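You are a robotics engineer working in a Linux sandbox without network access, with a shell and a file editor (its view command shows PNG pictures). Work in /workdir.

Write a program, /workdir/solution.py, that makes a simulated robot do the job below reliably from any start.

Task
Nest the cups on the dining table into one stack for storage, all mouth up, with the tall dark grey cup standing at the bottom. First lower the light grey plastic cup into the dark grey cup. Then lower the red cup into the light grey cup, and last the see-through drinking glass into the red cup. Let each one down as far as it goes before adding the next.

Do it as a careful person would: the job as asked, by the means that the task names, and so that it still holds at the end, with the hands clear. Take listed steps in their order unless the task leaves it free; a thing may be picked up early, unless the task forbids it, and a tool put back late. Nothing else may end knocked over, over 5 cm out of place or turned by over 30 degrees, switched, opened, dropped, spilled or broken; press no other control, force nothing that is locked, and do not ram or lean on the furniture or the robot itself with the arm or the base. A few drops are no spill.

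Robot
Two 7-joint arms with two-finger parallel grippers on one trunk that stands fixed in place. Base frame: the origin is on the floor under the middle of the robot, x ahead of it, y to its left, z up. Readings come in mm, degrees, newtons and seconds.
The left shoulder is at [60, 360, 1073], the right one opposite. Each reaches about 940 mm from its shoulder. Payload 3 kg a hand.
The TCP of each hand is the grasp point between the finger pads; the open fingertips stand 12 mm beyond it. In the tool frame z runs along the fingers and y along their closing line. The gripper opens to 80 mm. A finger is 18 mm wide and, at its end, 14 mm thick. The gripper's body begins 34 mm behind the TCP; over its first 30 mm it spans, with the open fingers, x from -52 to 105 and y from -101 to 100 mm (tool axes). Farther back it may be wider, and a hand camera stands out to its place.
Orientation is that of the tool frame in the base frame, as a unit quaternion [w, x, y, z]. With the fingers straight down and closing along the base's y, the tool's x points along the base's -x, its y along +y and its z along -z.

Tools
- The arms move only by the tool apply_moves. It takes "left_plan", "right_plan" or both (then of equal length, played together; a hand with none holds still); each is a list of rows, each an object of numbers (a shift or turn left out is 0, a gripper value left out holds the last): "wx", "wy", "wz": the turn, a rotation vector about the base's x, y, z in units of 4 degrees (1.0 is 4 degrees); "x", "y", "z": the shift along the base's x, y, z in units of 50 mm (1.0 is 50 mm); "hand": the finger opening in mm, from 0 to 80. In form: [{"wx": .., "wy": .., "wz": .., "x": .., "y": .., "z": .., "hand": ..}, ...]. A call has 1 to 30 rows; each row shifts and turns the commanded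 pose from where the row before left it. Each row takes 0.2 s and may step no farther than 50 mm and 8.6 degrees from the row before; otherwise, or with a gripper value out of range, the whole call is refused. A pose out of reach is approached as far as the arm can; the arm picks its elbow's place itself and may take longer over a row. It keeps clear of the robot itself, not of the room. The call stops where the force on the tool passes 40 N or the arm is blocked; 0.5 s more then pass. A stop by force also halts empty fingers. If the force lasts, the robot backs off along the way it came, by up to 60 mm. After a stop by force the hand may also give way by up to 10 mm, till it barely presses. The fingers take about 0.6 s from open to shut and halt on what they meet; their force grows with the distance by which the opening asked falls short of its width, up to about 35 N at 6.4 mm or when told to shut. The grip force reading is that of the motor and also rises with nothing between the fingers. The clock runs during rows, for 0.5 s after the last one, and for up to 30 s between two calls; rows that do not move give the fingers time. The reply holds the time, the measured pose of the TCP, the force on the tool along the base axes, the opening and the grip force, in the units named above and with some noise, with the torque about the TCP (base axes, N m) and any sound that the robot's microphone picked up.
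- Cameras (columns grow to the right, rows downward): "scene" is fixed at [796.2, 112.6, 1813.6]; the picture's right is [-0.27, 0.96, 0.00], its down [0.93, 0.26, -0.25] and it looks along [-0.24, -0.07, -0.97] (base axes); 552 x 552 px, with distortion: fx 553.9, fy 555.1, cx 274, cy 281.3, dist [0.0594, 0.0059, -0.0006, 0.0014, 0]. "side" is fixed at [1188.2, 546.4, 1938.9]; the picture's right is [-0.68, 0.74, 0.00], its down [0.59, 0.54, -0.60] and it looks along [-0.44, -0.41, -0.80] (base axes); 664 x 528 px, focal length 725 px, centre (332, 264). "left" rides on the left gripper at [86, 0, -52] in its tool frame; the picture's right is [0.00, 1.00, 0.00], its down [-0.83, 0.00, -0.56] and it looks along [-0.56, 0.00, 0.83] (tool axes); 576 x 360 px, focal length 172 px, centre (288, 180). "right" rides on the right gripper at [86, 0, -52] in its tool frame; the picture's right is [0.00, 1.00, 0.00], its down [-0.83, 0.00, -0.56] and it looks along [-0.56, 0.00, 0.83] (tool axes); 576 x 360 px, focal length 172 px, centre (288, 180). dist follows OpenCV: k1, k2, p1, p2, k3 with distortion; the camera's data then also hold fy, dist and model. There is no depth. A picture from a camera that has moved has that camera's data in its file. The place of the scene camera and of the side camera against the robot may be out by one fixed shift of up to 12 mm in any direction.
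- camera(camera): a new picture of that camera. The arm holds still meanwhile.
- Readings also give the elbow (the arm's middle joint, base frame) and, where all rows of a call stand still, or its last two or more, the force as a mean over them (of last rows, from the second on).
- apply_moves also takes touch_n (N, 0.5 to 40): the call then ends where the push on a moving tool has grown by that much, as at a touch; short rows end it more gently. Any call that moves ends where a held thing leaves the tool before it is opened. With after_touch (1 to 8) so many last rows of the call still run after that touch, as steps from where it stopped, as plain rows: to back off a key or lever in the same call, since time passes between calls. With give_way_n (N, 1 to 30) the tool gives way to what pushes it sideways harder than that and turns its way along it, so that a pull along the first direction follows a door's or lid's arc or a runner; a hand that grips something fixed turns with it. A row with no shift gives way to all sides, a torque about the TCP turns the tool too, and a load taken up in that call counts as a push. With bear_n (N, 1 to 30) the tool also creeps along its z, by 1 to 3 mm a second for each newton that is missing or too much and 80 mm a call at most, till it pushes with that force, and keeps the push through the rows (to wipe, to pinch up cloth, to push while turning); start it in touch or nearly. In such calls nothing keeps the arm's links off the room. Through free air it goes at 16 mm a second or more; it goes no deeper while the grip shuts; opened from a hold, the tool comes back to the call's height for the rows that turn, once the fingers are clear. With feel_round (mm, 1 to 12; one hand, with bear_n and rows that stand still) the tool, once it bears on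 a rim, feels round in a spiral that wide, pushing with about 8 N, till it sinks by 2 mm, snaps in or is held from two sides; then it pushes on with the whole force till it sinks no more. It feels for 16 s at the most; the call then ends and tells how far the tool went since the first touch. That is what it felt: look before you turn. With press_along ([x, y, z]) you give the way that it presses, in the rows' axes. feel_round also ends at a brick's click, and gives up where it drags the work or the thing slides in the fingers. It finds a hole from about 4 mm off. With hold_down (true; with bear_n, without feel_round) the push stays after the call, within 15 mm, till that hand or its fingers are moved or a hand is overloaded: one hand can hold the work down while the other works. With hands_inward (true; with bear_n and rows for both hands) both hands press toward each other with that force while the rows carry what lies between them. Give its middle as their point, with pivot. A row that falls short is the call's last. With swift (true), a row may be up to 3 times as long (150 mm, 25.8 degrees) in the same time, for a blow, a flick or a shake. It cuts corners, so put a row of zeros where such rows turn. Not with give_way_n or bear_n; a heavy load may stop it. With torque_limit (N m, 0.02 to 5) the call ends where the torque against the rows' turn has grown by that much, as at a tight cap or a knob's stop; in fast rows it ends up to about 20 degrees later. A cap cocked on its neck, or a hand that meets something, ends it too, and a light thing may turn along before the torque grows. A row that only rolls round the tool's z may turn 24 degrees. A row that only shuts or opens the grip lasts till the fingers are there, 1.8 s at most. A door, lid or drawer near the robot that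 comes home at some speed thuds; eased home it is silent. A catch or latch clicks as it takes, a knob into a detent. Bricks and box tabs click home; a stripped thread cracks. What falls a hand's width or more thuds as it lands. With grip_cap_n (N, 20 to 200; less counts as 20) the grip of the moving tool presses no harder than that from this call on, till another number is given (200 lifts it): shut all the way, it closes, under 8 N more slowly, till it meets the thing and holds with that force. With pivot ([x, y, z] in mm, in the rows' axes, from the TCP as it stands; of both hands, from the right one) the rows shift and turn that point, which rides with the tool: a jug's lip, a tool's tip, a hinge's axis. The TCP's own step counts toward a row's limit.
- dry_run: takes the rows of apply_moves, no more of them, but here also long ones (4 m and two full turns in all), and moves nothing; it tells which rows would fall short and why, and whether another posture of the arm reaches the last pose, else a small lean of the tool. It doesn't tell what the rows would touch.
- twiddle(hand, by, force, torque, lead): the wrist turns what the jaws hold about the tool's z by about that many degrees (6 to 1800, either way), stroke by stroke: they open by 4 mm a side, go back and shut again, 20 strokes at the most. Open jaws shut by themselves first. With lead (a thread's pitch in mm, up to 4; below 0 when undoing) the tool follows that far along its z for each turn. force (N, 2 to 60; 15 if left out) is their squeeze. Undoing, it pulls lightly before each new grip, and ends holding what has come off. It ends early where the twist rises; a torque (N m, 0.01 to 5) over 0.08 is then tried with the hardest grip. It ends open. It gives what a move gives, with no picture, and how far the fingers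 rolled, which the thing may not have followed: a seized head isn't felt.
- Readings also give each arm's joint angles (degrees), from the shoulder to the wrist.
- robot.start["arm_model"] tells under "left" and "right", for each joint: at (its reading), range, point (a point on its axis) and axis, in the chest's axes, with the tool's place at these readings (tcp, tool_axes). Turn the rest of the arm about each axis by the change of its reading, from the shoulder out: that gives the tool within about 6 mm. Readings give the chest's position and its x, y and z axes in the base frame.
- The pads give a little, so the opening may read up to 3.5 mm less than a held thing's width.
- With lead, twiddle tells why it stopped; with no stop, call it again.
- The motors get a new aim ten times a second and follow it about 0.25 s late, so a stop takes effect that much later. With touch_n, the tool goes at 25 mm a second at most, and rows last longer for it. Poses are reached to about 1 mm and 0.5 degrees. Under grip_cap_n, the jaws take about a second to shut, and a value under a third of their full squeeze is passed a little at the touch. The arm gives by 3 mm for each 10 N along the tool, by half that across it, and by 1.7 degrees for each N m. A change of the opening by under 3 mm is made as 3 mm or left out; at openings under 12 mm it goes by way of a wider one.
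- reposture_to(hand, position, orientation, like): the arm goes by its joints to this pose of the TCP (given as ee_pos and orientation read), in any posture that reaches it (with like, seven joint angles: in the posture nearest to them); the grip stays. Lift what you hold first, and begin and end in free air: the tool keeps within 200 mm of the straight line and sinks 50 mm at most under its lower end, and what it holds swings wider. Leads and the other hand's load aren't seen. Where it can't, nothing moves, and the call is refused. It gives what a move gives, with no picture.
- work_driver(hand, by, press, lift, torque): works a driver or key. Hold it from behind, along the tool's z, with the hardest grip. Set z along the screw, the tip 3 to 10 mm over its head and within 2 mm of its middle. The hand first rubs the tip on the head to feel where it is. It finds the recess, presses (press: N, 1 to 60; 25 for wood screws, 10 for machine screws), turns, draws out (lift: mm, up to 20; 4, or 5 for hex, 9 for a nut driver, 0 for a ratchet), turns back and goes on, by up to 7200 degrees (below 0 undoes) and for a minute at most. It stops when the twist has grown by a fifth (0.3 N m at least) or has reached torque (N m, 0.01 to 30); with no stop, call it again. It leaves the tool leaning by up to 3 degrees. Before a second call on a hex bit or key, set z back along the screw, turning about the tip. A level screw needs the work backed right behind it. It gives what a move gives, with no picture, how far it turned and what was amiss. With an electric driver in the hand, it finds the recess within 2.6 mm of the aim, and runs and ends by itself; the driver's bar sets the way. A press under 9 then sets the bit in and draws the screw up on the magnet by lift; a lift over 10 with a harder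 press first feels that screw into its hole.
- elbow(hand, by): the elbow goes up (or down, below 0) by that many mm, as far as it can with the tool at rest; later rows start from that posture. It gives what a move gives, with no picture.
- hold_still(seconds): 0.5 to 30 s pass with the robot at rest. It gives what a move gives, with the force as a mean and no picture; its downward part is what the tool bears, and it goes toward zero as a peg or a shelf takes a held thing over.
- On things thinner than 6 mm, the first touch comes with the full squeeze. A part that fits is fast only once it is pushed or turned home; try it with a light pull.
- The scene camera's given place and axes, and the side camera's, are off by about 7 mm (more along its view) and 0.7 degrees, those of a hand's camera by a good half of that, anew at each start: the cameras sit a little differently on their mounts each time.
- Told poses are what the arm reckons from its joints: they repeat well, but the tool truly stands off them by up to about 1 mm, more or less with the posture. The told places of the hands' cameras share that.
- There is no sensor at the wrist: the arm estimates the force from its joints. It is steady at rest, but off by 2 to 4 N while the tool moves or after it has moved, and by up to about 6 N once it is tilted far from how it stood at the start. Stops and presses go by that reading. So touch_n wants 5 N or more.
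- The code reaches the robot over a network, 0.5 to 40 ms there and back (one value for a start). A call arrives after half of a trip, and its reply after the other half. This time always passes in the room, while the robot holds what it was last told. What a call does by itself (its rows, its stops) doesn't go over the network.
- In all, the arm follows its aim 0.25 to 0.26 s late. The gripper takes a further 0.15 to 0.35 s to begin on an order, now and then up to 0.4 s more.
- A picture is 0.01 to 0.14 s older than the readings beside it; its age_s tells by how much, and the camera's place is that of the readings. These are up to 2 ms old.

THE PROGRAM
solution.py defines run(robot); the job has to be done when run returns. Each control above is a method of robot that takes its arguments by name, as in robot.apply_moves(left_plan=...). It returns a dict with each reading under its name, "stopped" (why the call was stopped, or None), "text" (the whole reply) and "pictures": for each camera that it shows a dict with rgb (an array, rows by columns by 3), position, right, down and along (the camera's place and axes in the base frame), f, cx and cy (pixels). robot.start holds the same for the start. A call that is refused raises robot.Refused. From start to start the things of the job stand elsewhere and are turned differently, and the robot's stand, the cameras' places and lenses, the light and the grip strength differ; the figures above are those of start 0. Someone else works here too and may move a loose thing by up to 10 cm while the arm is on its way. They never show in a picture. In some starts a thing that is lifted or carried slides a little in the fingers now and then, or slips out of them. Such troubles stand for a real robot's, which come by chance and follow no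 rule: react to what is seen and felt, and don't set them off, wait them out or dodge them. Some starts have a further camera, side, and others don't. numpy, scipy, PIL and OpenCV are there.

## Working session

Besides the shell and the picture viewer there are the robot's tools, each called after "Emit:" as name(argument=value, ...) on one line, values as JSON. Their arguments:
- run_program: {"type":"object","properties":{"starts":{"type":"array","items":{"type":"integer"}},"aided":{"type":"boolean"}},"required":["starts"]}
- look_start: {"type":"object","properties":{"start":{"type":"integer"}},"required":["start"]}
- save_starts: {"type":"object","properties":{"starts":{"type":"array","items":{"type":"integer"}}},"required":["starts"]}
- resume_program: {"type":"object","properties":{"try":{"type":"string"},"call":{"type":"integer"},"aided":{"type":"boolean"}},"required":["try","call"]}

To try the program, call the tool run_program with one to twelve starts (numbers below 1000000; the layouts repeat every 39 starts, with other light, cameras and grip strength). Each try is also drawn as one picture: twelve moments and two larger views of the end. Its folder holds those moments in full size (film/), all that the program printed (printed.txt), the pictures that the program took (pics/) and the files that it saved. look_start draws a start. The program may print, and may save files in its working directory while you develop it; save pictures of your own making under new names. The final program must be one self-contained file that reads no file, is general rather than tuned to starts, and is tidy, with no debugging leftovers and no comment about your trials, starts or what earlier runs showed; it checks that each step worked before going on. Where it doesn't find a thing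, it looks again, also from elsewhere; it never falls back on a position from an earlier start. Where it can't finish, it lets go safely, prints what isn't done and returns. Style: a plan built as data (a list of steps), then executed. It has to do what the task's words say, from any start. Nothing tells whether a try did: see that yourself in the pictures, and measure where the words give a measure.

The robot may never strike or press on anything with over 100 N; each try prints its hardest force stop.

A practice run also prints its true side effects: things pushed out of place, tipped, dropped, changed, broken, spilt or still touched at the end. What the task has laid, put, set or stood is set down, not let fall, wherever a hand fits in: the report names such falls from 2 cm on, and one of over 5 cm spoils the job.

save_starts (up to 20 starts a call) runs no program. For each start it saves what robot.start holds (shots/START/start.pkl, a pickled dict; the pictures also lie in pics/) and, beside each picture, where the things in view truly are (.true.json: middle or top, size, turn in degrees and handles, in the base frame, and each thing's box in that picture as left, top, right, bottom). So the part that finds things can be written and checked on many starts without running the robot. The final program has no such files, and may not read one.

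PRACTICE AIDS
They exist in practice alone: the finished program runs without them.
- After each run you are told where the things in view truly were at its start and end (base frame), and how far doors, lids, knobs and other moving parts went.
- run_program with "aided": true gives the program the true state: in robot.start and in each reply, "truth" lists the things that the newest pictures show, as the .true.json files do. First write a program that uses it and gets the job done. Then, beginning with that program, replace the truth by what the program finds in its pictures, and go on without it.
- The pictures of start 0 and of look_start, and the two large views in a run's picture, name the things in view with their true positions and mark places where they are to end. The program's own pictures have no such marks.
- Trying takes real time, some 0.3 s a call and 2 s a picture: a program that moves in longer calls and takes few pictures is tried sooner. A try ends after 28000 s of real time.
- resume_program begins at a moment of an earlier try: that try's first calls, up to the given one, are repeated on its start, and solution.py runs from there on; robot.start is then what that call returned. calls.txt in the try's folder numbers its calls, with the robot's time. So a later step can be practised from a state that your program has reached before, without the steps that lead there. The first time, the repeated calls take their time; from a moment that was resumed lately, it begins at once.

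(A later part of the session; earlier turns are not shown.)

Emit:
run_program(starts=[3,24,21,2,31,38], aided=true)

```text
start 3: the program ran to its end; ended at 341 s after 185 calls; force stops 0; side effects: none; picture: runs/007_start3/film.png
truly, at the start (base frame, mm): plastic cup middle [654.0, 67.0, 814.0], turned 120.0 degrees; tall plastic cup middle [515.0, 132.0, 824.0], turned -46.0 degrees; plastic cup middle [711.0, 221.0, 805.0], turned -65.0 degrees; drinking glass middle [778.0, -31.0, 813.0], turned -117.0 degrees; bottle cap middle [415.0, 183.0, 767.0], turned 135.0 degrees; lid middle [699.0, 405.0, 816.0], turned 135.0 degrees; door key middle [816.0, 91.0, 762.0], turned 145.0 degrees; screwdriver middle [848.0, 123.0, 771.0], turned -97.0 degrees; modelling clay tub middle [699.0, 405.0, 789.0], turned 135.0 degrees
truly, at the end (base frame, mm): plastic cup middle [516.0, 133.0, 885.0], turned 133.0 degrees; tall plastic cup middle [516.0, 134.0, 824.0], turned -43.0 degrees; plastic cup middle [516.0, 133.0, 937.0], turned -80.0 degrees; drinking glass middle [753.0, 67.0, 794.0], turned -165.0 degrees
truly, parts that move: keyboard delete key slides from 0 (shut) to 2 (open) mm: -0 at the start, -0 to -0 on the way, -0 at the end; keyboard zero key slides from 0 (shut) to 2 (open) mm: -0 at the start, -0 to -0 on the way, -0 at the end; keyboard nine key slides from 0 (shut) to 2 (open) mm: -0 at the start, -0 to -0 on the way, -0 at the end; keyboard p key slides from 0 (shut) to 2 (open) mm: -0 at the start, -0 to -0 on the way, -0 at the end; keyboard enter key slides from 0 (shut) to 2 (open) mm: -0 at the start, -0 to -0 on the way, -0 at the end; keyboard eight key slides from 0 (shut) to 2 (open) mm: -0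 at the start, -0 to -0 on the way, -0 at the end; keyboard shift key slides from 0 (shut) to 2 (open) mm: -0 at the start, -0 to -0 on the way, -0 at the end; keyboard seven key slides from 0 (shut) to 2 (open) mm: -0 at the start, -0 to -0 on the way, -0 at the end
Setback: the drinking glass is no longer between the fingers.
Setback: the drinking glass does not show where it was.
Setback: the drinking glass does not show where it was.
Setback: the drinking glass does not show where it was.
Setback: the drinking glass does not show where it was.
Setback: the drinking glass does not show where it was.
Not done: the drinking glass is not in the red cup.

start 24: the program ran to its end; ended at 208 s after 112 calls; force stops 0; side effects: none; picture: runs/007_start24/film.png
truly, at the start (base frame, mm): plastic cup middle [649.0, 123.0, 814.0], turned 57.0 degrees; tall plastic cup middle [486.0, 161.0, 824.0], turned 135.0 degrees; plastic cup middle [697.0, 330.0, 805.0], turned 17.0 degrees; drinking glass middle [919.0, -175.0, 813.0], turned 55.0 degrees; bottle cap middle [379.0, 219.0, 767.0], turned 135.0 degrees; lid middle [664.0, 440.0, 816.0], turned 135.0 degrees; door key middle [781.0, 127.0, 762.0], turned 145.0 degrees; screwdriver middle [813.0, 158.0, 771.0], turned -97.0 degrees
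truly, at the end (base frame, mm): plastic cup middle [485.0, 162.0, 886.0], turned 52.0 degrees; tall plastic cup middle [485.0, 162.0, 824.0], turned 129.0 degrees; plastic cup middle [485.0, 162.0, 938.0], turned 12.0 degrees; drinking glass middle [943.0, -82.0, 794.0], turned -9.0 degrees; lid middle [664.0, 440.0, 816.0], turned 135.0 degrees
truly, parts that move: keyboard delete key slides from 0 (shut) to 2 (open) mm: -0 at the start, -0 to -0 on the way, -0 at the end; keyboard zero key slides from 0 (shut) to 2 (open) mm: -0 at the start, -0 to -0 on the way, -0 at the end; keyboard nine key slides from 0 (shut) to 2 (open) mm: -0 at the start, -0 to -0 on the way, -0 at the end; keyboard enter key slides from 0 (shut) to 2 (open) mm: -0 at the start, -0 to -0 on the way, -0 at the end; keyboard p key slides from 0 (shut) to 2 (open) mm: -0 at the start, -0 to -0 on the way, -0 at the end; keyboard eight key slides from 0 (shut) to 2 (open) mm: -0 at the start, -0 to -0 on the way, -0 at the end; keyboard three key slides from 0 (shut) to 2 (open) mm: -0 at the start, -0 to -0 on the way, -0 at the end; keyboard two key slides from 0 (shut) to 2 (open) mm: -0 at the start, -0 to -0 on the way, -0 at the end
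Setback: the drinking glass is no longer between the fingers.
Setback: no arm can get hold of the drinking glass.
Setback: no arm can get hold of the drinking glass.
Setback: no arm can get hold of the drinking glass.
Setback: no arm can get hold of the drinking glass.
Setback: no arm can get hold of the drinking glass.
Not done: the drinking glass is not in the red cup.

start 21: the program ran to its end; ended at 123 s after 105 calls; force stops 0; side effects: none; picture: runs/007_start21/film.png
truly, at the start (base frame, mm): plastic cup middle [494.0, -442.0, 814.0], turned 179.0 degrees; tall plastic cup middle [456.0, -319.0, 824.0], turned -121.0 degrees; plastic cup middle [610.0, -361.0, 805.0], turned 150.0 degrees; drinking glass middle [493.0, -542.0, 813.0], turned 28.0 degrees; bottle cap middle [373.0, -164.0, 767.0], turned 90.0 degrees
truly, at the end (base frame, mm): plastic cup middle [460.0, -319.0, 884.0], turned 170.0 degrees; tall plastic cup middle [460.0, -319.0, 824.0], turned -122.0 degrees; plastic cup middle [460.0, -319.0, 935.0], turned 171.0 degrees; drinking glass middle [460.0, -319.0, 977.0], turned 44.0 degrees
truly, parts that move: keyboard delete key slides from 0 (shut) to 2 (open) mm: -0 at the start, -0 to -0 on the way, -0 at the end; keyboard zero key slides from 0 (shut) to 2 (open) mm: -0 at the start, -0 to -0 on the way, -0 at the end; keyboard nine key slides from 0 (shut) to 2 (open) mm: -0 at the start, -0 to -0 on the way, -0 at the end; keyboard enter key slides from 0 (shut) to 2 (open) mm: -0 at the start, -0 to -0 on the way, -0 at the end; keyboard p key slides from 0 (shut) to 2 (open) mm: -0 at the start, -0 to -0 on the way, -0 at the end; keyboard eight key slides from 0 (shut) to 2 (open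) mm: -0 at the start, -0 to -0 on the way, -0 at the end; keyboard shift key slides from 0 (shut) to 2 (open) mm: -0 at the start, -0 to -0 on the way, -0 at the end; keyboard seven key slides from 0 (shut) to 2 (open) mm: -0 at the start, -0 to -0 on the way, -0 at the end

start 2: the program ran to its end; ended at 150 s after 109 calls; force stops 0; side effects: none; picture: runs/007_start2/film.png
truly, at the start (base frame, mm): plastic cup middle [709.0, 79.0, 814.0], turned 53.0 degrees; tall plastic cup middle [592.0, 126.0, 824.0], turned 135.0 degrees; plastic cup middle [803.0, 216.0, 805.0], turned 123.0 degrees; drinking glass middle [899.0, -113.0, 813.0], turned 102.0 degrees; lid middle [770.0, 405.0, 816.0], turned 135.0 degrees; modelling clay tub middle [770.0, 405.0, 789.0], turned 135.0 degrees; bottle cap middle [485.0, 183.0, 767.0], turned 135.0 degrees; charging cable middle [685.0, 434.0, 740.0]
truly, at the end (base frame, mm): plastic cup middle [594.0, 128.0, 884.0], turned 31.0 degrees; tall plastic cup middle [594.0, 128.0, 824.0], turned 134.0 degrees; plastic cup middle [594.0, 128.0, 935.0], turned 107.0 degrees; drinking glass middle [594.0, 128.0, 978.0], turned 70.0 degrees
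truly, parts that move: keyboard delete key slides from 0 (shut) to 2 (open) mm: -0 at the start, -0 to -0 on the way, -0 at the end; keyboard enter key slides from 0 (shut) to 2 (open) mm: -0 at the start, -0 to -0 on the way, -0 at the end; keyboard zero key slides from 0 (shut) to 2 (open) mm: -0 at the start, -0 to -0 on the way, -0 at the end; keyboard eight key slides from 0 (shut) to 2 (open) mm: -0 at the start, -0 to -0 on the way, -0 at the end; keyboard nine key slides from 0 (shut) to 2 (open) mm: -0 at the start, -0 to -0 on the way, -0 at the end; keyboard seven key slides from 0 (shut) to 2 (open) mm: -0 at the start, -0 to -0 on the way, -0 at the end; keyboard six key slides from 0 (shut) to 2 (open) mm: -0 at the start, -0 to -0 on the way, -0 at the end; keyboard five key slides from 0 (shut) to 2 (open) mm: -0 at the start, -0 to -0 on the way, -0 at the end

start 31: the program ran to its end; ended at 146 s after 105 calls; force stops 0; side effects: none; picture: runs/007_start31/film.png
truly, at the start (base frame, mm): plastic cup middle [743.0, 71.0, 814.0], turned -7.0 degrees; tall plastic cup middle [592.0, 126.0, 824.0], turned 135.0 degrees; plastic cup middle [776.0, 223.0, 805.0], turned 163.0 degrees; drinking glass middle [847.0, -3.0, 813.0], turned -161.0 degrees; bottle cap middle [485.0, 183.0, 767.0], turned 135.0 degrees
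truly, at the end (base frame, mm): plastic cup middle [592.0, 128.0, 884.0], turned -20.0 degrees; tall plastic cup middle [592.0, 128.0, 824.0], turned 129.0 degrees; plastic cup middle [592.0, 128.0, 935.0], turned 119.0 degrees; drinking glass middle [591.0, 128.0, 977.0], turned -167.0 degrees
truly, parts that move: keyboard delete key slides from 0 (shut) to 2 (open) mm: -0 at the start, -0 to -0 on the way, -0 at the end; keyboard zero key slides from 0 (shut) to 2 (open) mm: -0 at the start, -0 to -0 on the way, -0 at the end; keyboard nine key slides from 0 (shut) to 2 (open) mm: -0 at the start, -0 to -0 on the way, -0 at the end; keyboard p key slides from 0 (shut) to 2 (open) mm: -0 at the start, -0 to -0 on the way, -0 at the end; keyboard enter key slides from 0 (shut) to 2 (open) mm: -0 at the start, -0 to -0 on the way, -0 at the end; keyboard colon key slides from 0 (shut) to 2 (open) mm: -0 at the start, -0 to -0 on the way, -0 at the end; keyboard shift key slides from 0 (shut) to 2 (open) mm: -0 at the start, -0 to -0 on the way, -0 at the end; keyboard slash key slides from 0 (shut) to 2 (open) mm: -0 at the start, -0 to -0 on the way, -0 at the end

start 38: the program ran to its end; ended at 133 s after 102 calls; force stops 0; side effects: none; picture: runs/007_start38/film.png
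truly, at the start (base frame, mm): plastic cup middle [738.0, 46.0, 814.0], turned 14.0 degrees; tall plastic cup middle [557.0, 91.0, 824.0], turned 135.0 degrees; plastic cup middle [777.0, 284.0, 805.0], turned -134.0 degrees; drinking glass middle [801.0, -70.0, 813.0], turned -162.0 degrees; bottle cap middle [450.0, 148.0, 767.0], turned 135.0 degrees
truly, at the end (base frame, mm): plastic cup middle [557.0, 91.0, 885.0], turned -41.0 degrees; tall plastic cup middle [557.0, 91.0, 824.0], turned 135.0 degrees; plastic cup middle [557.0, 91.0, 936.0], turned -152.0 degrees; drinking glass middle [557.0, 91.0, 978.0], turned 132.0 degrees
truly, parts that move: keyboard delete key slides from 0 (shut) to 2 (open) mm: -0 at the start, -0 to -0 on the way, -0 at the end; keyboard zero key slides from 0 (shut) to 2 (open) mm: -0 at the start, -0 to -0 on the way, -0 at the end; keyboard enter key slides from 0 (shut) to 2 (open) mm: -0 at the start, -0 to -0 on the way, -0 at the end; keyboard nine key slides from 0 (shut) to 2 (open) mm: -0 at the start, -0 to -0 on the way, -0 at the end; keyboard p key slides from 0 (shut) to 2 (open) mm: -0 at the start, -0 to -0 on the way, -0 at the end; keyboard eight key slides from 0 (shut) to 2 (open) mm: -0 at the start, -0 to -0 on the way, -0 at the end; keyboard o key slides from 0 (shut) to 2 (open) mm: -0 at the start, -0 to -0 on the way, -0 at the end; keyboard seven key slides from 0 (shut) to 2 (open) mm: -0 at the start, -0 to -0 on the way, -0 at the end
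```

```bash
cd /workdir && for s in 3 24; do cut -c1-210 runs/007_start$s/log.txt | sed -n '/The red cup is in/,$p' | sed 's/ L\[.* G\[/ G[/' | head -$((s==3?75:50)); echo ------; done
```

```text
>>> The red cup is in the light grey cup.
 77   91.5 l take/choose_grip/park/travel/move [420.1, 529.8, 1179.9] [0.2, -0.5, 1.6] 32.3  
 78    dry 13 every row is in reach
         choose right side0 pitch-20 @[775.0, -28.0, 849.0][188.0, 0.0, 20.0] stretch 641 0.1s
 79   98.0 r take/approach/travel/move [744.6, -41.4, 1060.9] [-0.1, 0.2, -1.2] 80.0  
 80   98.9 r take/approach/travel/move [774.9, -27.5, 1059.6] [0.1, 0.7, -0.7] 80.0  
 81    look#24 right  G[778, -31, 865]t0
           sc [0.54, 0.18, 0.16]
         follow drinking glass 3.4 P[776.4, -31.1, 865.0]t0.0
           sc [0.15, -0.09, 0.12]
         follow red cup None P[516.6, 133.3, 981.4]t1.5
 82  101.0 r take/approach/travel/move [775.8, -30.6, 916.2] [-0.2, 0.4, -1.7] 80.0  
 83    look#25 right  G[778, -31, 865]t0
           sc [0.67, 0.19, 0.23]
         follow drinking glass 1.2 P[777.5, -31.1, 864.6]t0.6
 84  102.2 r take/approach/travel/move [776.1, -31.0, 886.6] [0.0, 0.2, -0.8] 80.0  
 85    look#26 right  G[778, -31, 865]t0
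           sc [0.7, 0.18, 0.15]
         follow drinking glass 0.6 P[777.5, -31.6, 864.9]t0.4
 86  104.5 r take/feel [776.7, -31.7, 848.6] [0.8, -0.3, -0.6] 80.0  
 87  106.2 r take/set_fingers [776.7, -31.7, 848.7] [0.4, 0.0, -0.6] 68.4  
 88  107.6 r rise/move [776.6, -32.0, 949.8] [0.8, 0.9, -1.1] 20.5 stopped in row 5 (right hand): the held thing left the tool; the commanded pose is now the measured one 
>>> Setback: the drinking glass is no longer between the fingers.
 89  114.1 r survey/pictures_from_next_lookout/park/travel/move [435.6, -493.5, 1168.8] [0.6, 0.6, -0.9] 0.0  
 90  115.4 r survey/pictures_from_next_lookout/park/travel/move [419.2, -528.9, 1179.0] [1.0, 0.0, -0.3] 0.0  
 91  118.2 l survey/pictures_from_next_lookout/travel/move [600.2, 229.9, 1150.1] [0.6, 1.1, -0.3] 32.3  
 92  121.0 r survey/pictures_from_next_lookout/travel/move [600.1, -230.5, 1149.7] [0.5, 1.3, 0.1] 0.0  
 93    look#27 left  G[753, 67, 846]t89
 94    look#28 right  G[753, 67, 846]t89
 95    look#29 scene  G[753, 67, 846]t89
 96    look#30 side  G[753, 67, 846]t89
 97  134.1 l survey/pictures_from_next_lookout/park/travel/move [420.3, 529.6, 1180.3] [1.4, -1.7, 0.5] 32.3  
 98  136.8 r survey/pictures_from_next_lookout/park/travel/move [420.0, -529.6, 1180.7] [-0.1, 0.4, -0.8] 0.0  
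 99  139.6 l survey/pictures_from_next_lookout/travel/move [420.0, 199.9, 1170.0] [2.1, 0.1, -0.7] 32.3  
100  142.5 r survey/pictures_from_next_lookout/travel/move [419.9, -200.3, 1169.9] [0.0, 1.3, -0.9] 0.0  
101    look#31 left  G[753, 67, 846]t89
102    look#32 right  G[753, 67, 846]t89
103    look#33 scene  G[753, 67, 846]t89
104    look#34 side  G[753, 67, 846]t89
         survey {'red ': 'P[521.2, 137.6, 981.4]t0.0', 'drin': 'P[328.1, -69.2, 795.0]t89.2h88'} 20.0s
105  154.6 l take/choose_grip/park/travel/move [420.0, 531.1, 1180.3] [0.1, 0.3, -0.5] 32.3  
106    dry 16 every row is in reach
         choose right side0 pitch30 @[328.0, -83.0, 796.0][88.0, 0.0, 59.0] stretch 488 0.2s
107  155.9 r take/approach/set_fingers [420.0, -200.2, 1169.9] [0.6, 1.5, -1.0] 80.0  
108  160.8 r take/approach/travel/move [330.2, -18.3, 1061.3] [-0.3, 1.7, -1.8] 80.0  
109    look#35 right  G[753, 67, 846]t89
           sc [0.28, 0.33, 0.15]
         follow drinking glass None P[328.1, -69.2, 795.0]t89.2h88
>>> Setback: the drinking glass does not show where it was.
110  165.7 r survey/pictures_from_next_lookout/park/travel/move [420.2, -530.9, 1180.3] [0.3, -0.1, -0.4] 80.0  
111  168.2 l survey/pictures_from_next_lookout/travel/move [651.0, 478.9, 1129.2] [1.0, 0.7, 0.7] 32.3  
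112  170.7 r survey/pictures_from_next_lookout/travel/move [649.6, -479.9, 1129.9] [0.3, 1.4, -0.6] 80.0  
113    look#36 left  G[753, 67, 846]t89
114    look#37 right  G[753, 67, 846]t89
115    look#38 scene  G[753, 67, 846]t89
116    look#39 side  G[753, 67, 846]t89
117  183.3 l survey/pictures_from_next_lookout/park/travel/move [419.3, 530.1, 1180.6] [2.4, -1.9, -0.2] 32.3  
118  185.6 r survey/pictures_from_next_lookout/park/travel/move [419.2, -530.4, 1180.5] [0.7, 1.4, -1.6] 80.0  
119  186.3 l survey/pictures_from_next_lookout/travel/move [419.8, 530.4, 1179.8] [1.4, -0.8, -1.3] 32.3  
120  187.0 r survey/pictures_from_next_lookout/travel/move [420.5, -529.7, 1179.6] [0.1, 1.0, -1.2] 80.0  
121    look#40 left  G[753, 67, 846]t89
122    look#41 right  G[753, 67, 846]t89
123    look#42 scene  G[753, 67, 846]t89
124    look#43 side  G[753, 67, 846]t89
         survey {'red ': 'P[523.0, 143.4, 981.4]t0.0', 'drin': 'P[328.0, -69.2, 795.0]t89.2h88'} 19.9s
125    dry 16 every row is in reach
         choose right side0 pitch30 @[327.0, -83.0, 796.0][88.0, 0.0, 59.0] stretch 488 0.2s
126  201.1 r take/approach/travel/move [329.0, -19.3, 1061.8] [0.3, 1.3, -1.4] 80.0  
127    look#44 right  G[753, 67, 846]t89
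           sc [0.3, 0.14, 0.23]
         follow drinking glass None P[328.0, -69.2, 795.0]t89.2h88
>>> Setback: the drinking glass does not show where it was.
128  206.0 r survey/pictures_from_next_lookout/park/travel/move [420.2, -530.3, 1180.4] [-0.7, 1.2, -1.9] 80.0  
129  208.7 l survey/pictures_from_next_lookout/travel/move [600.9, 229.7, 1150.2] [1.7, 0.5, 0.1] 32.3  
130  211.6 r survey/pictures_from_next_lookout/travel/move [600.5, -228.9, 1149.8] [0.6, 0.6, -0.5] 80.0  
------
>>> The red cup is in the light grey cup.
 61   74.6 l take/choose_grip/park/travel/move [419.7, 529.2, 1179.9] [0.9, -1.0, 0.0] 31.8  
 62    dry 18 every row is in reach
         choose right side0 pitch-45 @[921.0, -177.0, 856.0][185.0, 0.0, 45.0] stretch 685 0.1s
 63   81.3 r take/approach/travel/move [704.2, -222.5, 1061.6] [-0.4, -0.2, 0.5] 80.0  
 64   83.2 r take/approach/travel/move [921.9, -176.4, 1061.6] [-0.3, 0.1, 0.3] 80.0  
 65    look#21 right  G[919, -175, 865]t0
           sc [0.65, 0.15, 0.17]
         follow drinking glass 4.8 P[918.6, -175.6, 865.0]t0.0
           sc [-1.76, -1.76, -1.76]
         follow red cup None P[485.9, 161.6, 982.4]t0.8
 66   85.3 r take/approach/travel/move [916.3, -175.5, 916.3] [-0.9, 0.8, -0.1] 80.0  
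 67    look#22 right  G[919, -175, 865]t0
           sc [0.76, 0.07, -0.01]
         follow drinking glass 0.5 P[919.1, -175.7, 865.0]t0.4
 68   86.5 r take/approach/travel/move [917.1, -176.1, 885.8] [-0.1, 0.7, 0.8] 80.0  
 69    look#23 right  G[919, -175, 865]t0
           sc [0.79, 0.05, 0.23]
         follow drinking glass 0.5 P[919.5, -175.8, 865.3]t0.5
 70   88.5 r take/feel [917.7, -175.5, 855.3] [-0.6, 0.4, 0.3] 80.0  
 71   90.3 r take/set_fingers [917.3, -175.6, 856.0] [-1.3, 0.1, -0.9] 68.2  
 72   91.9 r rise/move [917.2, -176.1, 966.8] [0.2, 0.6, 0.9] 5.1 stopped in row 5 (right hand): the held thing left the tool; the commanded pose is now the measured one 
>>> Setback: the drinking glass is no longer between the fingers.
 73   98.4 r survey/pictures_from_next_lookout/park/travel/move [484.3, -451.3, 1150.0] [-0.5, 1.4, -0.1] 0.0  
 74  100.7 r survey/pictures_from_next_lookout/park/travel/move [420.7, -529.0, 1181.5] [0.5, 1.4, -0.5] 0.0  
 75  103.4 l survey/pictures_from_next_lookout/travel/move [600.3, 230.0, 1149.7] [0.3, -1.3, 0.1] 31.8  
 76  106.3 r survey/pictures_from_next_lookout/travel/move [599.8, -229.9, 1150.0] [0.5, 1.2, 1.3] 0.0  
 77    look#24 left  G[943, -82, 846]t89
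 78    look#25 right  G[943, -82, 846]t89
 79    look#26 scene  G[943, -82, 846]t89
 80    look#27 side  G[943, -82, 846]t89
         survey {'red ': 'P[487.1, 161.8, 982.4]t0.0', 'drin': 'P[956.8, -31.0, 795.0]t89.2h80'} 17.0s
         choose None 0.1s
>>> Setback: no arm can get hold of the drinking glass.
 81  126.2 r survey/pictures_from_next_lookout/park/travel/move [419.5, -530.6, 1179.6] [0.3, 0.4, 0.4] 0.0  
 82  129.1 l survey/pictures_from_next_lookout/park/travel/move [419.6, 529.7, 1180.5] [0.7, -0.9, 0.1] 31.8  
 83  131.8 l survey/pictures_from_next_lookout/travel/move [419.8, 200.9, 1169.8] [1.5, -1.6, -0.1] 31.8  
 84  134.5 r survey/pictures_from_next_lookout/travel/move [420.4, -199.8, 1169.5] [-0.8, 1.4, 0.4] 0.0  
 85    look#28 left  G[943, -82, 846]t89
 86    look#29 right  G[943, -82, 846]t89
 87    look#30 scene  G[943, -82, 846]t89
 88    look#31 side  G[943, -82, 846]t89
         survey {'red ': 'P[487.4, 162.2, 982.4]t0.0', 'drin': 'P[972.0, -14.7, 795.0]t89.2h79'} 9.8s
         choose None 0.1s
>>> Setback: no arm can get hold of the drinking glass.
 89  146.9 r survey/pictures_from_next_lookout/park/travel/move [420.8, -530.5, 1180.9] [-0.8, 0.6, 1.0] 0.0  
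 90  149.6 l survey/pictures_from_next_lookout/park/travel/move [420.0, 530.3, 1180.1] [0.7, -0.8, 0.0] 31.8  
 91  152.1 l survey/pictures_from_next_lookout/travel/move [650.0, 479.1, 1129.6] [1.8, -0.9, -0.4] 31.8  
 92  154.5 r survey/pictures_from_next_lookout/travel/move [650.0, -479.5, 1129.3] [-0.2, 0.0, 0.7] 0.0  
 93    look#32 left  G[943, -82, 846]t89
------
```

```bash
cd /workdir && ls && cat part1.py
```

```text
aided1.py
an1.py
an2.py
build.sh
data005.pkl
dev.py
devlog.py
ds.py
final.py
fing.py
mont.py
part1.py
part2.py
per.py
per_old.py
pics
prof.py
runs
sh.py
shots
solution.py
start0
summ.py
t1.py
t2.py
t3.py
t4.py
t5.py
t6.py
t7.py
t8.py
v
vis.py
"""Nests the light grey cup, the red cup and the glass, in that order, in the dark grey cup.

Cups are found by matching the outline of a hollow cone against the edges in the pictures.
Lengths are in mm, angles in degrees, forces in N, all in the robot's base frame.
"""
from contextlib import suppress
from dataclasses import dataclass
from functools import cached_property
from itertools import product
from operator import itemgetter

import cv2
import numpy as np
from scipy.spatial.transform import Rotation

UP = np.array([0.0, 0.0, 1.0])
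TABLE_TOP = 760.0
WORK_AREA = np.array([(300, -780), (1100, 780)])
NEARBY = np.array([(-140, -140), (140, 140)])


# ---------------------------------------------------------------- the cups and the plan

@dataclass(frozen=True)
class Cup:
    name: str
    height: float
    mouth: float            # outer radius at the rim
    foot: float             # outer radius at the bottom
    wall: float
    colour: tuple           # L of its bright parts, mean a, mean b
    colour_spread: tuple
    clear: bool = False

    @property
    def slope(self):
        return (self.mouth - self.foot) / self.height

    def radius(self, depth):
        return self.mouth - self.slope * depth


DARK = Cup("dark grey cup", 128, 41.8, 33.0, 2.7, (34, 0, 3), (8, 3, 5))
LIGHT = Cup("light grey cup", 108, 41.8, 33.0, 2.7, (58, 0.5, 4.5), (10, 3, 5))
RED = Cup("red cup", 90, 41.8, 32.8, 2.7, (38, 34, 22), (12, 9, 9))
GLASS = Cup("drinking glass", 105, 35.0, 33.6, 3.3, (70, -1.5, 11), (10, 4, 6), clear=True)


@dataclass(frozen=True)
class Step:
    cup: Cup
    into: Cup
    proud: float            # how far its rim stands over the rim below once it is all the way down


PLAN = [Step(LIGHT, DARK, 52), Step(RED, LIGHT, 42), Step(GLASS, RED, 49)]
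ATTEMPTS = 6


class Setback(Exception):
    """A step did not go as expected."""


# ---------------------------------------------------------------- geometry

def unit(v):
    return v / (np.linalg.norm(v, axis=-1, keepdims=True) + 1e-9)


def turn(axis, degrees):
    return Rotation.from_euler(axis, degrees, degrees=True)


def swing_between(a, b):
    """The shortest turn that takes direction a to direction b."""
    return Rotation.align_vectors(b, a)[0]


def flat_distance(a, b):
    return np.linalg.norm((a - b)[..., :2], axis=-1)


@dataclass(frozen=True)
class Place:
    """Where a cup is: the middle of its rim, and the direction from its foot to its mouth."""
    rim: np.ndarray
    axis: np.ndarray

    @property
    def tilt(self):
        return np.degrees(np.arccos(np.clip(self.axis[2], -1, 1)))

    @property
    def upright(self):
        return self.tilt < 25

    def below(self, depth):
        return self.rim - depth * self.axis

    def shifted(self, by):
        return Place(self.rim + by, self.axis)


def standing(cup, spot):
    return Place(np.r_[spot[:2], TABLE_TOP + cup.height], UP)


def lying_postures(cup):
    """The cup on its side at the origin of the table, with its mouth to every side."""
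    taper = np.arctan(cup.slope)
    axes = [turn("z", heading).apply([np.cos(taper), 0, np.sin(taper)]) for heading in range(0, 360, 15)]
    return [Place((TABLE_TOP + cup.mouth * np.cos(taper)) * UP, axis) for axis in axes]


def is_nested(cup, place):
    return place.upright and place.rim[2] > TABLE_TOP + cup.height + 30


def shown_height(cup, place):
    """How much of a resting cup's height is outside the stack."""
    return next((step.proud for step in PLAN if step.cup == cup and is_nested(cup, place)), cup.height)


def depth_to_table(cup, place):
    return place.rim[2] - TABLE_TOP if place.upright else cup.height


def shell(cup, place, depths, count=24, scale=1.0):
    """Rings of points on a cup's wall, at the given depths under its rim."""
    angles = np.linspace(0, 2 * np.pi, count, endpoint=False)
    ring = swing_between(UP, place.axis).apply(np.stack([np.cos(angles), np.sin(angles), 0 * angles], 1))
    return np.concatenate([place.below(d) + ring * cup.radius(d) * scale for d in depths])


def maximise(score, spread, rounds=8, count=160):
    """Cross-entropy search around zero; score rates a whole array of trials."""
    rng = np.random.default_rng(0)
    best, root = np.zeros(len(spread)), np.diag(spread).astype(float)
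    for _ in range(rounds):
        trials = best + rng.normal(size=(count, len(spread))) @ root
        trials[0] = best
        elite = trials[np.argsort(-score(trials))[:count // 10]]
        moves = elite - best
        best = elite[:4].mean(0)
        scatter = 0.8 * moves.T @ moves / len(moves) + 0.1 * root.T @ root
        root = np.linalg.cholesky(scatter + 1e-9 * np.eye(len(spread))).T
    return best


# ---------------------------------------------------------------- seeing

CAMERA_PLACE = np.array([86.0, 0.0, -52.0])
CAMERA_AXES = np.array([[0, 1, 0], [-0.827, 0, -0.5622], [-0.5622, 0, 0.827]])
PAD_EDGES = np.array([((9, 8.8, 9.7), (9, 8.9, -4.5)),
                      ((9, 8.9, -4.5), (-9, 11.2, -2.3)),
                      ((9, 0, 9.7), (9, 8.8, 9.7))])
FAINT, FOUND, SURE = 0.3, 0.42, 0.57        # shares of a cup's outline that show as edges
APART = 38                                  # sightings with their rims nearer than this are one cup


def sample(image, pixels):
    return cv2.remap(image, pixels.astype(np.float32), None, cv2.INTER_LINEAR)


def camera_mount(shot, opening):
    """A hand camera's true place and axes in the tool frame, from where the finger pads show."""
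    ends = PAD_EDGES + (0, opening / 2, 0)
    ends = np.concatenate([ends, ends[:, ::-1] * (1, -1, 1)])
    points = ends[:, 0] + np.linspace(0.15, 0.85, 10)[:, None, None] * (ends[:, 1] - ends[:, 0])
    points = (points - CAMERA_PLACE) @ CAMERA_AXES.T
    grey = np.log(cv2.cvtColor(shot["rgb"], cv2.COLOR_RGB2GRAY) + np.float32(20))
    centre = complex(shot["cx"] - 0.5, shot["cy"] - 0.5)

    def contrast(image, errors):
        q = points - errors[:, None, None, :3]
        roll = np.exp(1j * np.radians(errors[:, 3, None, None]))
        pixels = (q[..., 0] + 1j * q[..., 1]) / q[..., 2] * roll * shot["f"] + centre
        across = (pixels[:, -1:] - pixels[:, :1]) * -1j
        across *= 0.6 / abs(across)
        bright, dark = (sample(image, np.stack([p.real, p.imag], -1).reshape(len(p), -1, 2))
                        for p in (pixels + across, pixels - across))
        return np.tanh((bright - dark) / 0.4).mean(1) - 0.02 * errors[:, 3] ** 2

    error = np.zeros(4)
    for blur, spread in ((3.5, (3, 3, 5, 0.01)), (0.8, (1, 1, 1.5, 0.3))):
        image = cv2.GaussianBlur(grey, (0, 0), blur)
        error = error + maximise(lambda trials: contrast(image, error + trials), spread)
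    return CAMERA_PLACE + error[:3] @ CAMERA_AXES, turn("z", error[3]).as_matrix() @ CAMERA_AXES


def outline(cup, rims, axes, eye, shown, count):
    """The lines that a cup shows to the eye, for many places at once: points, steps along them, weights."""
    rims, axes = rims[:, None], axes[:, None]
    sight = eye - rims
    above = (sight * axes).sum(-1, keepdims=True)
    reach = np.linalg.norm(sight - above * axes, axis=-1, keepdims=True) + 1e-9
    front = (sight - above * axes) / reach
    side = np.cross(axes, front)
    graze = np.arccos(np.clip((cup.mouth + cup.slope * above) / reach, -1, 1))
    flank = np.clip(1.5 * graze - 0.4, 0, 1)
    inside = np.clip(4 * (abs(above) if cup.clear else above) / reach, 0, 1)
    around = ((np.arange(count) + 0.5) / count * 2 * np.pi - np.pi)[None, :, None]
    facing = abs(around) < graze
    lines = []

    def ring(radius, depth, weight):
        out = np.cos(around) * front + np.sin(around) * side
        lines.append((rims + radius * out - depth * axes, np.cross(axes, out) * radius * 2 * np.pi / count, weight))

    def flanks(inset):
        length = 0.7 * shown if cup.clear else 0.9 * shown
        depths = np.linspace(0.05 * shown, length, count // 3)[None, :, None]
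        for angle in (graze, -graze):
            out = np.cos(angle) * front + np.sin(angle) * side
            lines.append((rims + (cup.radius(depths) - inset) * out - depths * axes,
                          (axes + cup.slope * out) * length / depths.size, flank))

    ring(cup.mouth, 0, np.maximum(facing, inside))
    ring(cup.mouth - cup.wall, 0, inside)
    flanks(0)
    if cup.clear:
        flanks(cup.wall)
    elif shown == cup.height:
        ring(cup.foot, cup.height, flank * (facing != (above < -cup.height)))
    return [np.concatenate([np.broadcast_to(line[i], line[0].shape) for line in lines], 1) for i in range(3)]


class Picture:
    """One camera's picture, with what it takes to rate a cup's outline and colour in it."""

    def __init__(self, shot, eye=None, axes=None):
        self.shot = shot
        self.exact = eye is not None
        self.eye = eye if self.exact else np.array(shot["position"], float)
        self.axes = axes if self.exact else np.array([shot["right"], shot["down"], shot["along"]], float)
        self.lab = cv2.cvtColor(shot["rgb"].astype(np.float32) / 255, cv2.COLOR_RGB2Lab)
        self.open = np.ones(self.lab.shape[:2], np.float32)
        smooth = cv2.GaussianBlur(self.lab, (0, 0), 0.6)
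        gx, gy = (cv2.Sobel(smooth, cv2.CV_32F, *order, scale=1 / 8) for order in ((1, 0), (0, 1)))
        power = (gx * gx + gy * gy).sum(2)
        edges = np.dstack([(gy * gy - gx * gx).sum(2), -2 * (gx * gy).sum(2)])
        self.edges = {0: edges / (0.5 * power + cv2.GaussianBlur(power, (0, 0), 2.0) + 2.0)[..., None]}

    def project(self, points):
        q = (points - self.eye) @ self.axes.T
        x, y = (q[..., i] / np.maximum(q[..., 2], 1.0) for i in (0, 1))
        if "dist" in self.shot:
            k1, k2, p1, p2, k3 = self.shot["dist"]
            r2 = np.minimum(x * x + y * y, 1.0)
            bulge = 1 + r2 * (k1 + r2 * (k2 + r2 * k3))
            x, y = (x * bulge + 2 * p1 * x * y + p2 * (r2 + 2 * x * x),
                    y * bulge + 2 * p2 * x * y + p1 * (r2 + 2 * y * y))
        fx, fy = self.shot["f"], self.shot.get("fy", self.shot["f"])
        return np.stack([self.shot["cx"] - 0.5 + fx * x, self.shot["cy"] - 0.5 + fy * y], -1)

    def cover(self, points):
        """Leaves out the part of the picture that a convex body hides."""
        hull = cv2.convexHull(np.clip(self.project(points), -3000, 3000).round().astype(np.int32))
        cv2.fillConvexPoly(self.open, hull, 0)

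    def edge_match(self, cup, rims, axes, shown, blur=0.0, count=48):
        """For each place, the share of the visible outline that runs along an edge; blur is in mm."""
        blur = round(2 * blur * self.shot["f"] / np.linalg.norm(rims - self.eye, axis=1).mean()) / 2
        if blur not in self.edges:
            self.edges[blur] = cv2.GaussianBlur(self.edges[0], (0, 0), blur)
        points, steps, weights = outline(cup, rims, axes, self.eye, shown, count)
        pixels = self.project(points)
        steps = self.project(points + 0.1 * steps) - pixels
        weights = weights[..., 0] * np.linalg.norm(steps, axis=-1) ** 0.5
        visible = weights * sample(self.open, pixels)
        u, v = np.moveaxis(unit(steps), -1, 0)
        edges = sample(self.edges[blur], pixels)
        match = edges[..., 0] * (u * u - v * v) + edges[..., 1] * 2 * u * v
        return (match * visible).sum(1) / (np.maximum(visible.sum(1), 0.5 * weights.sum(1)) + 1e-9)

    def colour_miss(self, cup, place, shifts, shown):
        """For each shift of a place, how far the colour there is from the cup's: about 0.1 is usual."""
        pixels = self.project(shell(cup, place, np.array([0, 0.35, 0.7]) * shown, 7, 0.7) + shifts[:, None])
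        visible = sample(self.open, pixels)[..., None] + 1e-6
        lab = sample(self.lab, pixels)
        mean = (lab * visible).sum(1) / visible.sum(1)
        spread = np.sqrt(((lab - mean[:, None]) ** 2 * visible).sum(1) / visible.sum(1))
        miss = (mean + spread * (1.2, 0, 0) - cup.colour) / cup.colour_spread
        takes_on_colour = cup.clear and shown < cup.height
        return (0.005 if takes_on_colour else 0.025) * (miss ** 2).sum(1) + (visible.mean((1, 2)) < 0.25)

    def fit(self, cup, place, shown, shift, lean=0.0):
        """The best matching place within about that shift and lean of the given one, and its match."""
        spread = np.r_[shift, np.broadcast_to(lean, 3)] + 1e-3
        found = np.zeros(6)

        def places(changes):
            axes = Rotation.from_rotvec(changes[:, 3:], degrees=True).apply(place.axis)
            return place.rim + changes[:, :3], axes

        def rate(changes, blur):
            return self.edge_match(cup, *places(changes), shown, blur) - 0.002 * ((changes / spread) ** 2).sum(1)

        for blur, width in ((2.5, 1.0), (0.0, 0.4)):
            found = found + maximise(lambda trials: rate(found + trials, blur), spread * width)
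        rims, axes = places(found[None])
        return Place(rims[0], axes[0]), self.edge_match(cup, rims, axes, shown)[0]

    def search(self, cup, postures, area, keep=3):
        """The few best places for a cup that has one of these postures somewhere in the area."""
        (x0, y0), (x1, y1) = area
        shown = shown_height(cup, postures[0])
        shifts = np.mgrid[x0:x1:7, y0:y1:7, 0:1].reshape(3, -1).T
        rims, axes, scores = [], [], []
        for posture in postures:
            miss = self.colour_miss(cup, posture, shifts, shown)
            likely = np.argsort(miss)[:3000 if len(postures) == 1 else 600]
            rims.append(posture.rim + shifts[likely])
            axes.append(np.tile(posture.axis, (len(likely), 1)))
            scores.append(self.edge_match(cup, rims[-1], axes[-1], shown, 3.0, 24) - 0.5 * miss[likely])
        rims, axes, scores = (np.concatenate(v) for v in (rims, axes, scores))
        sightings = []
        for _ in range(keep):
            best = np.argmax(scores)
            scores[(flat_distance(rims, rims[best]) < 20) & (axes @ axes[best] > 0.8)] = -9
            place, match = self.fit(cup, Place(rims[best], axes[best]), shown, (4, 4, 0), (0, 0, 6))
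            sightings.append((match - self.colour_miss(cup, place, np.zeros((1, 3)), shown)[0], place))
        return sightings
```

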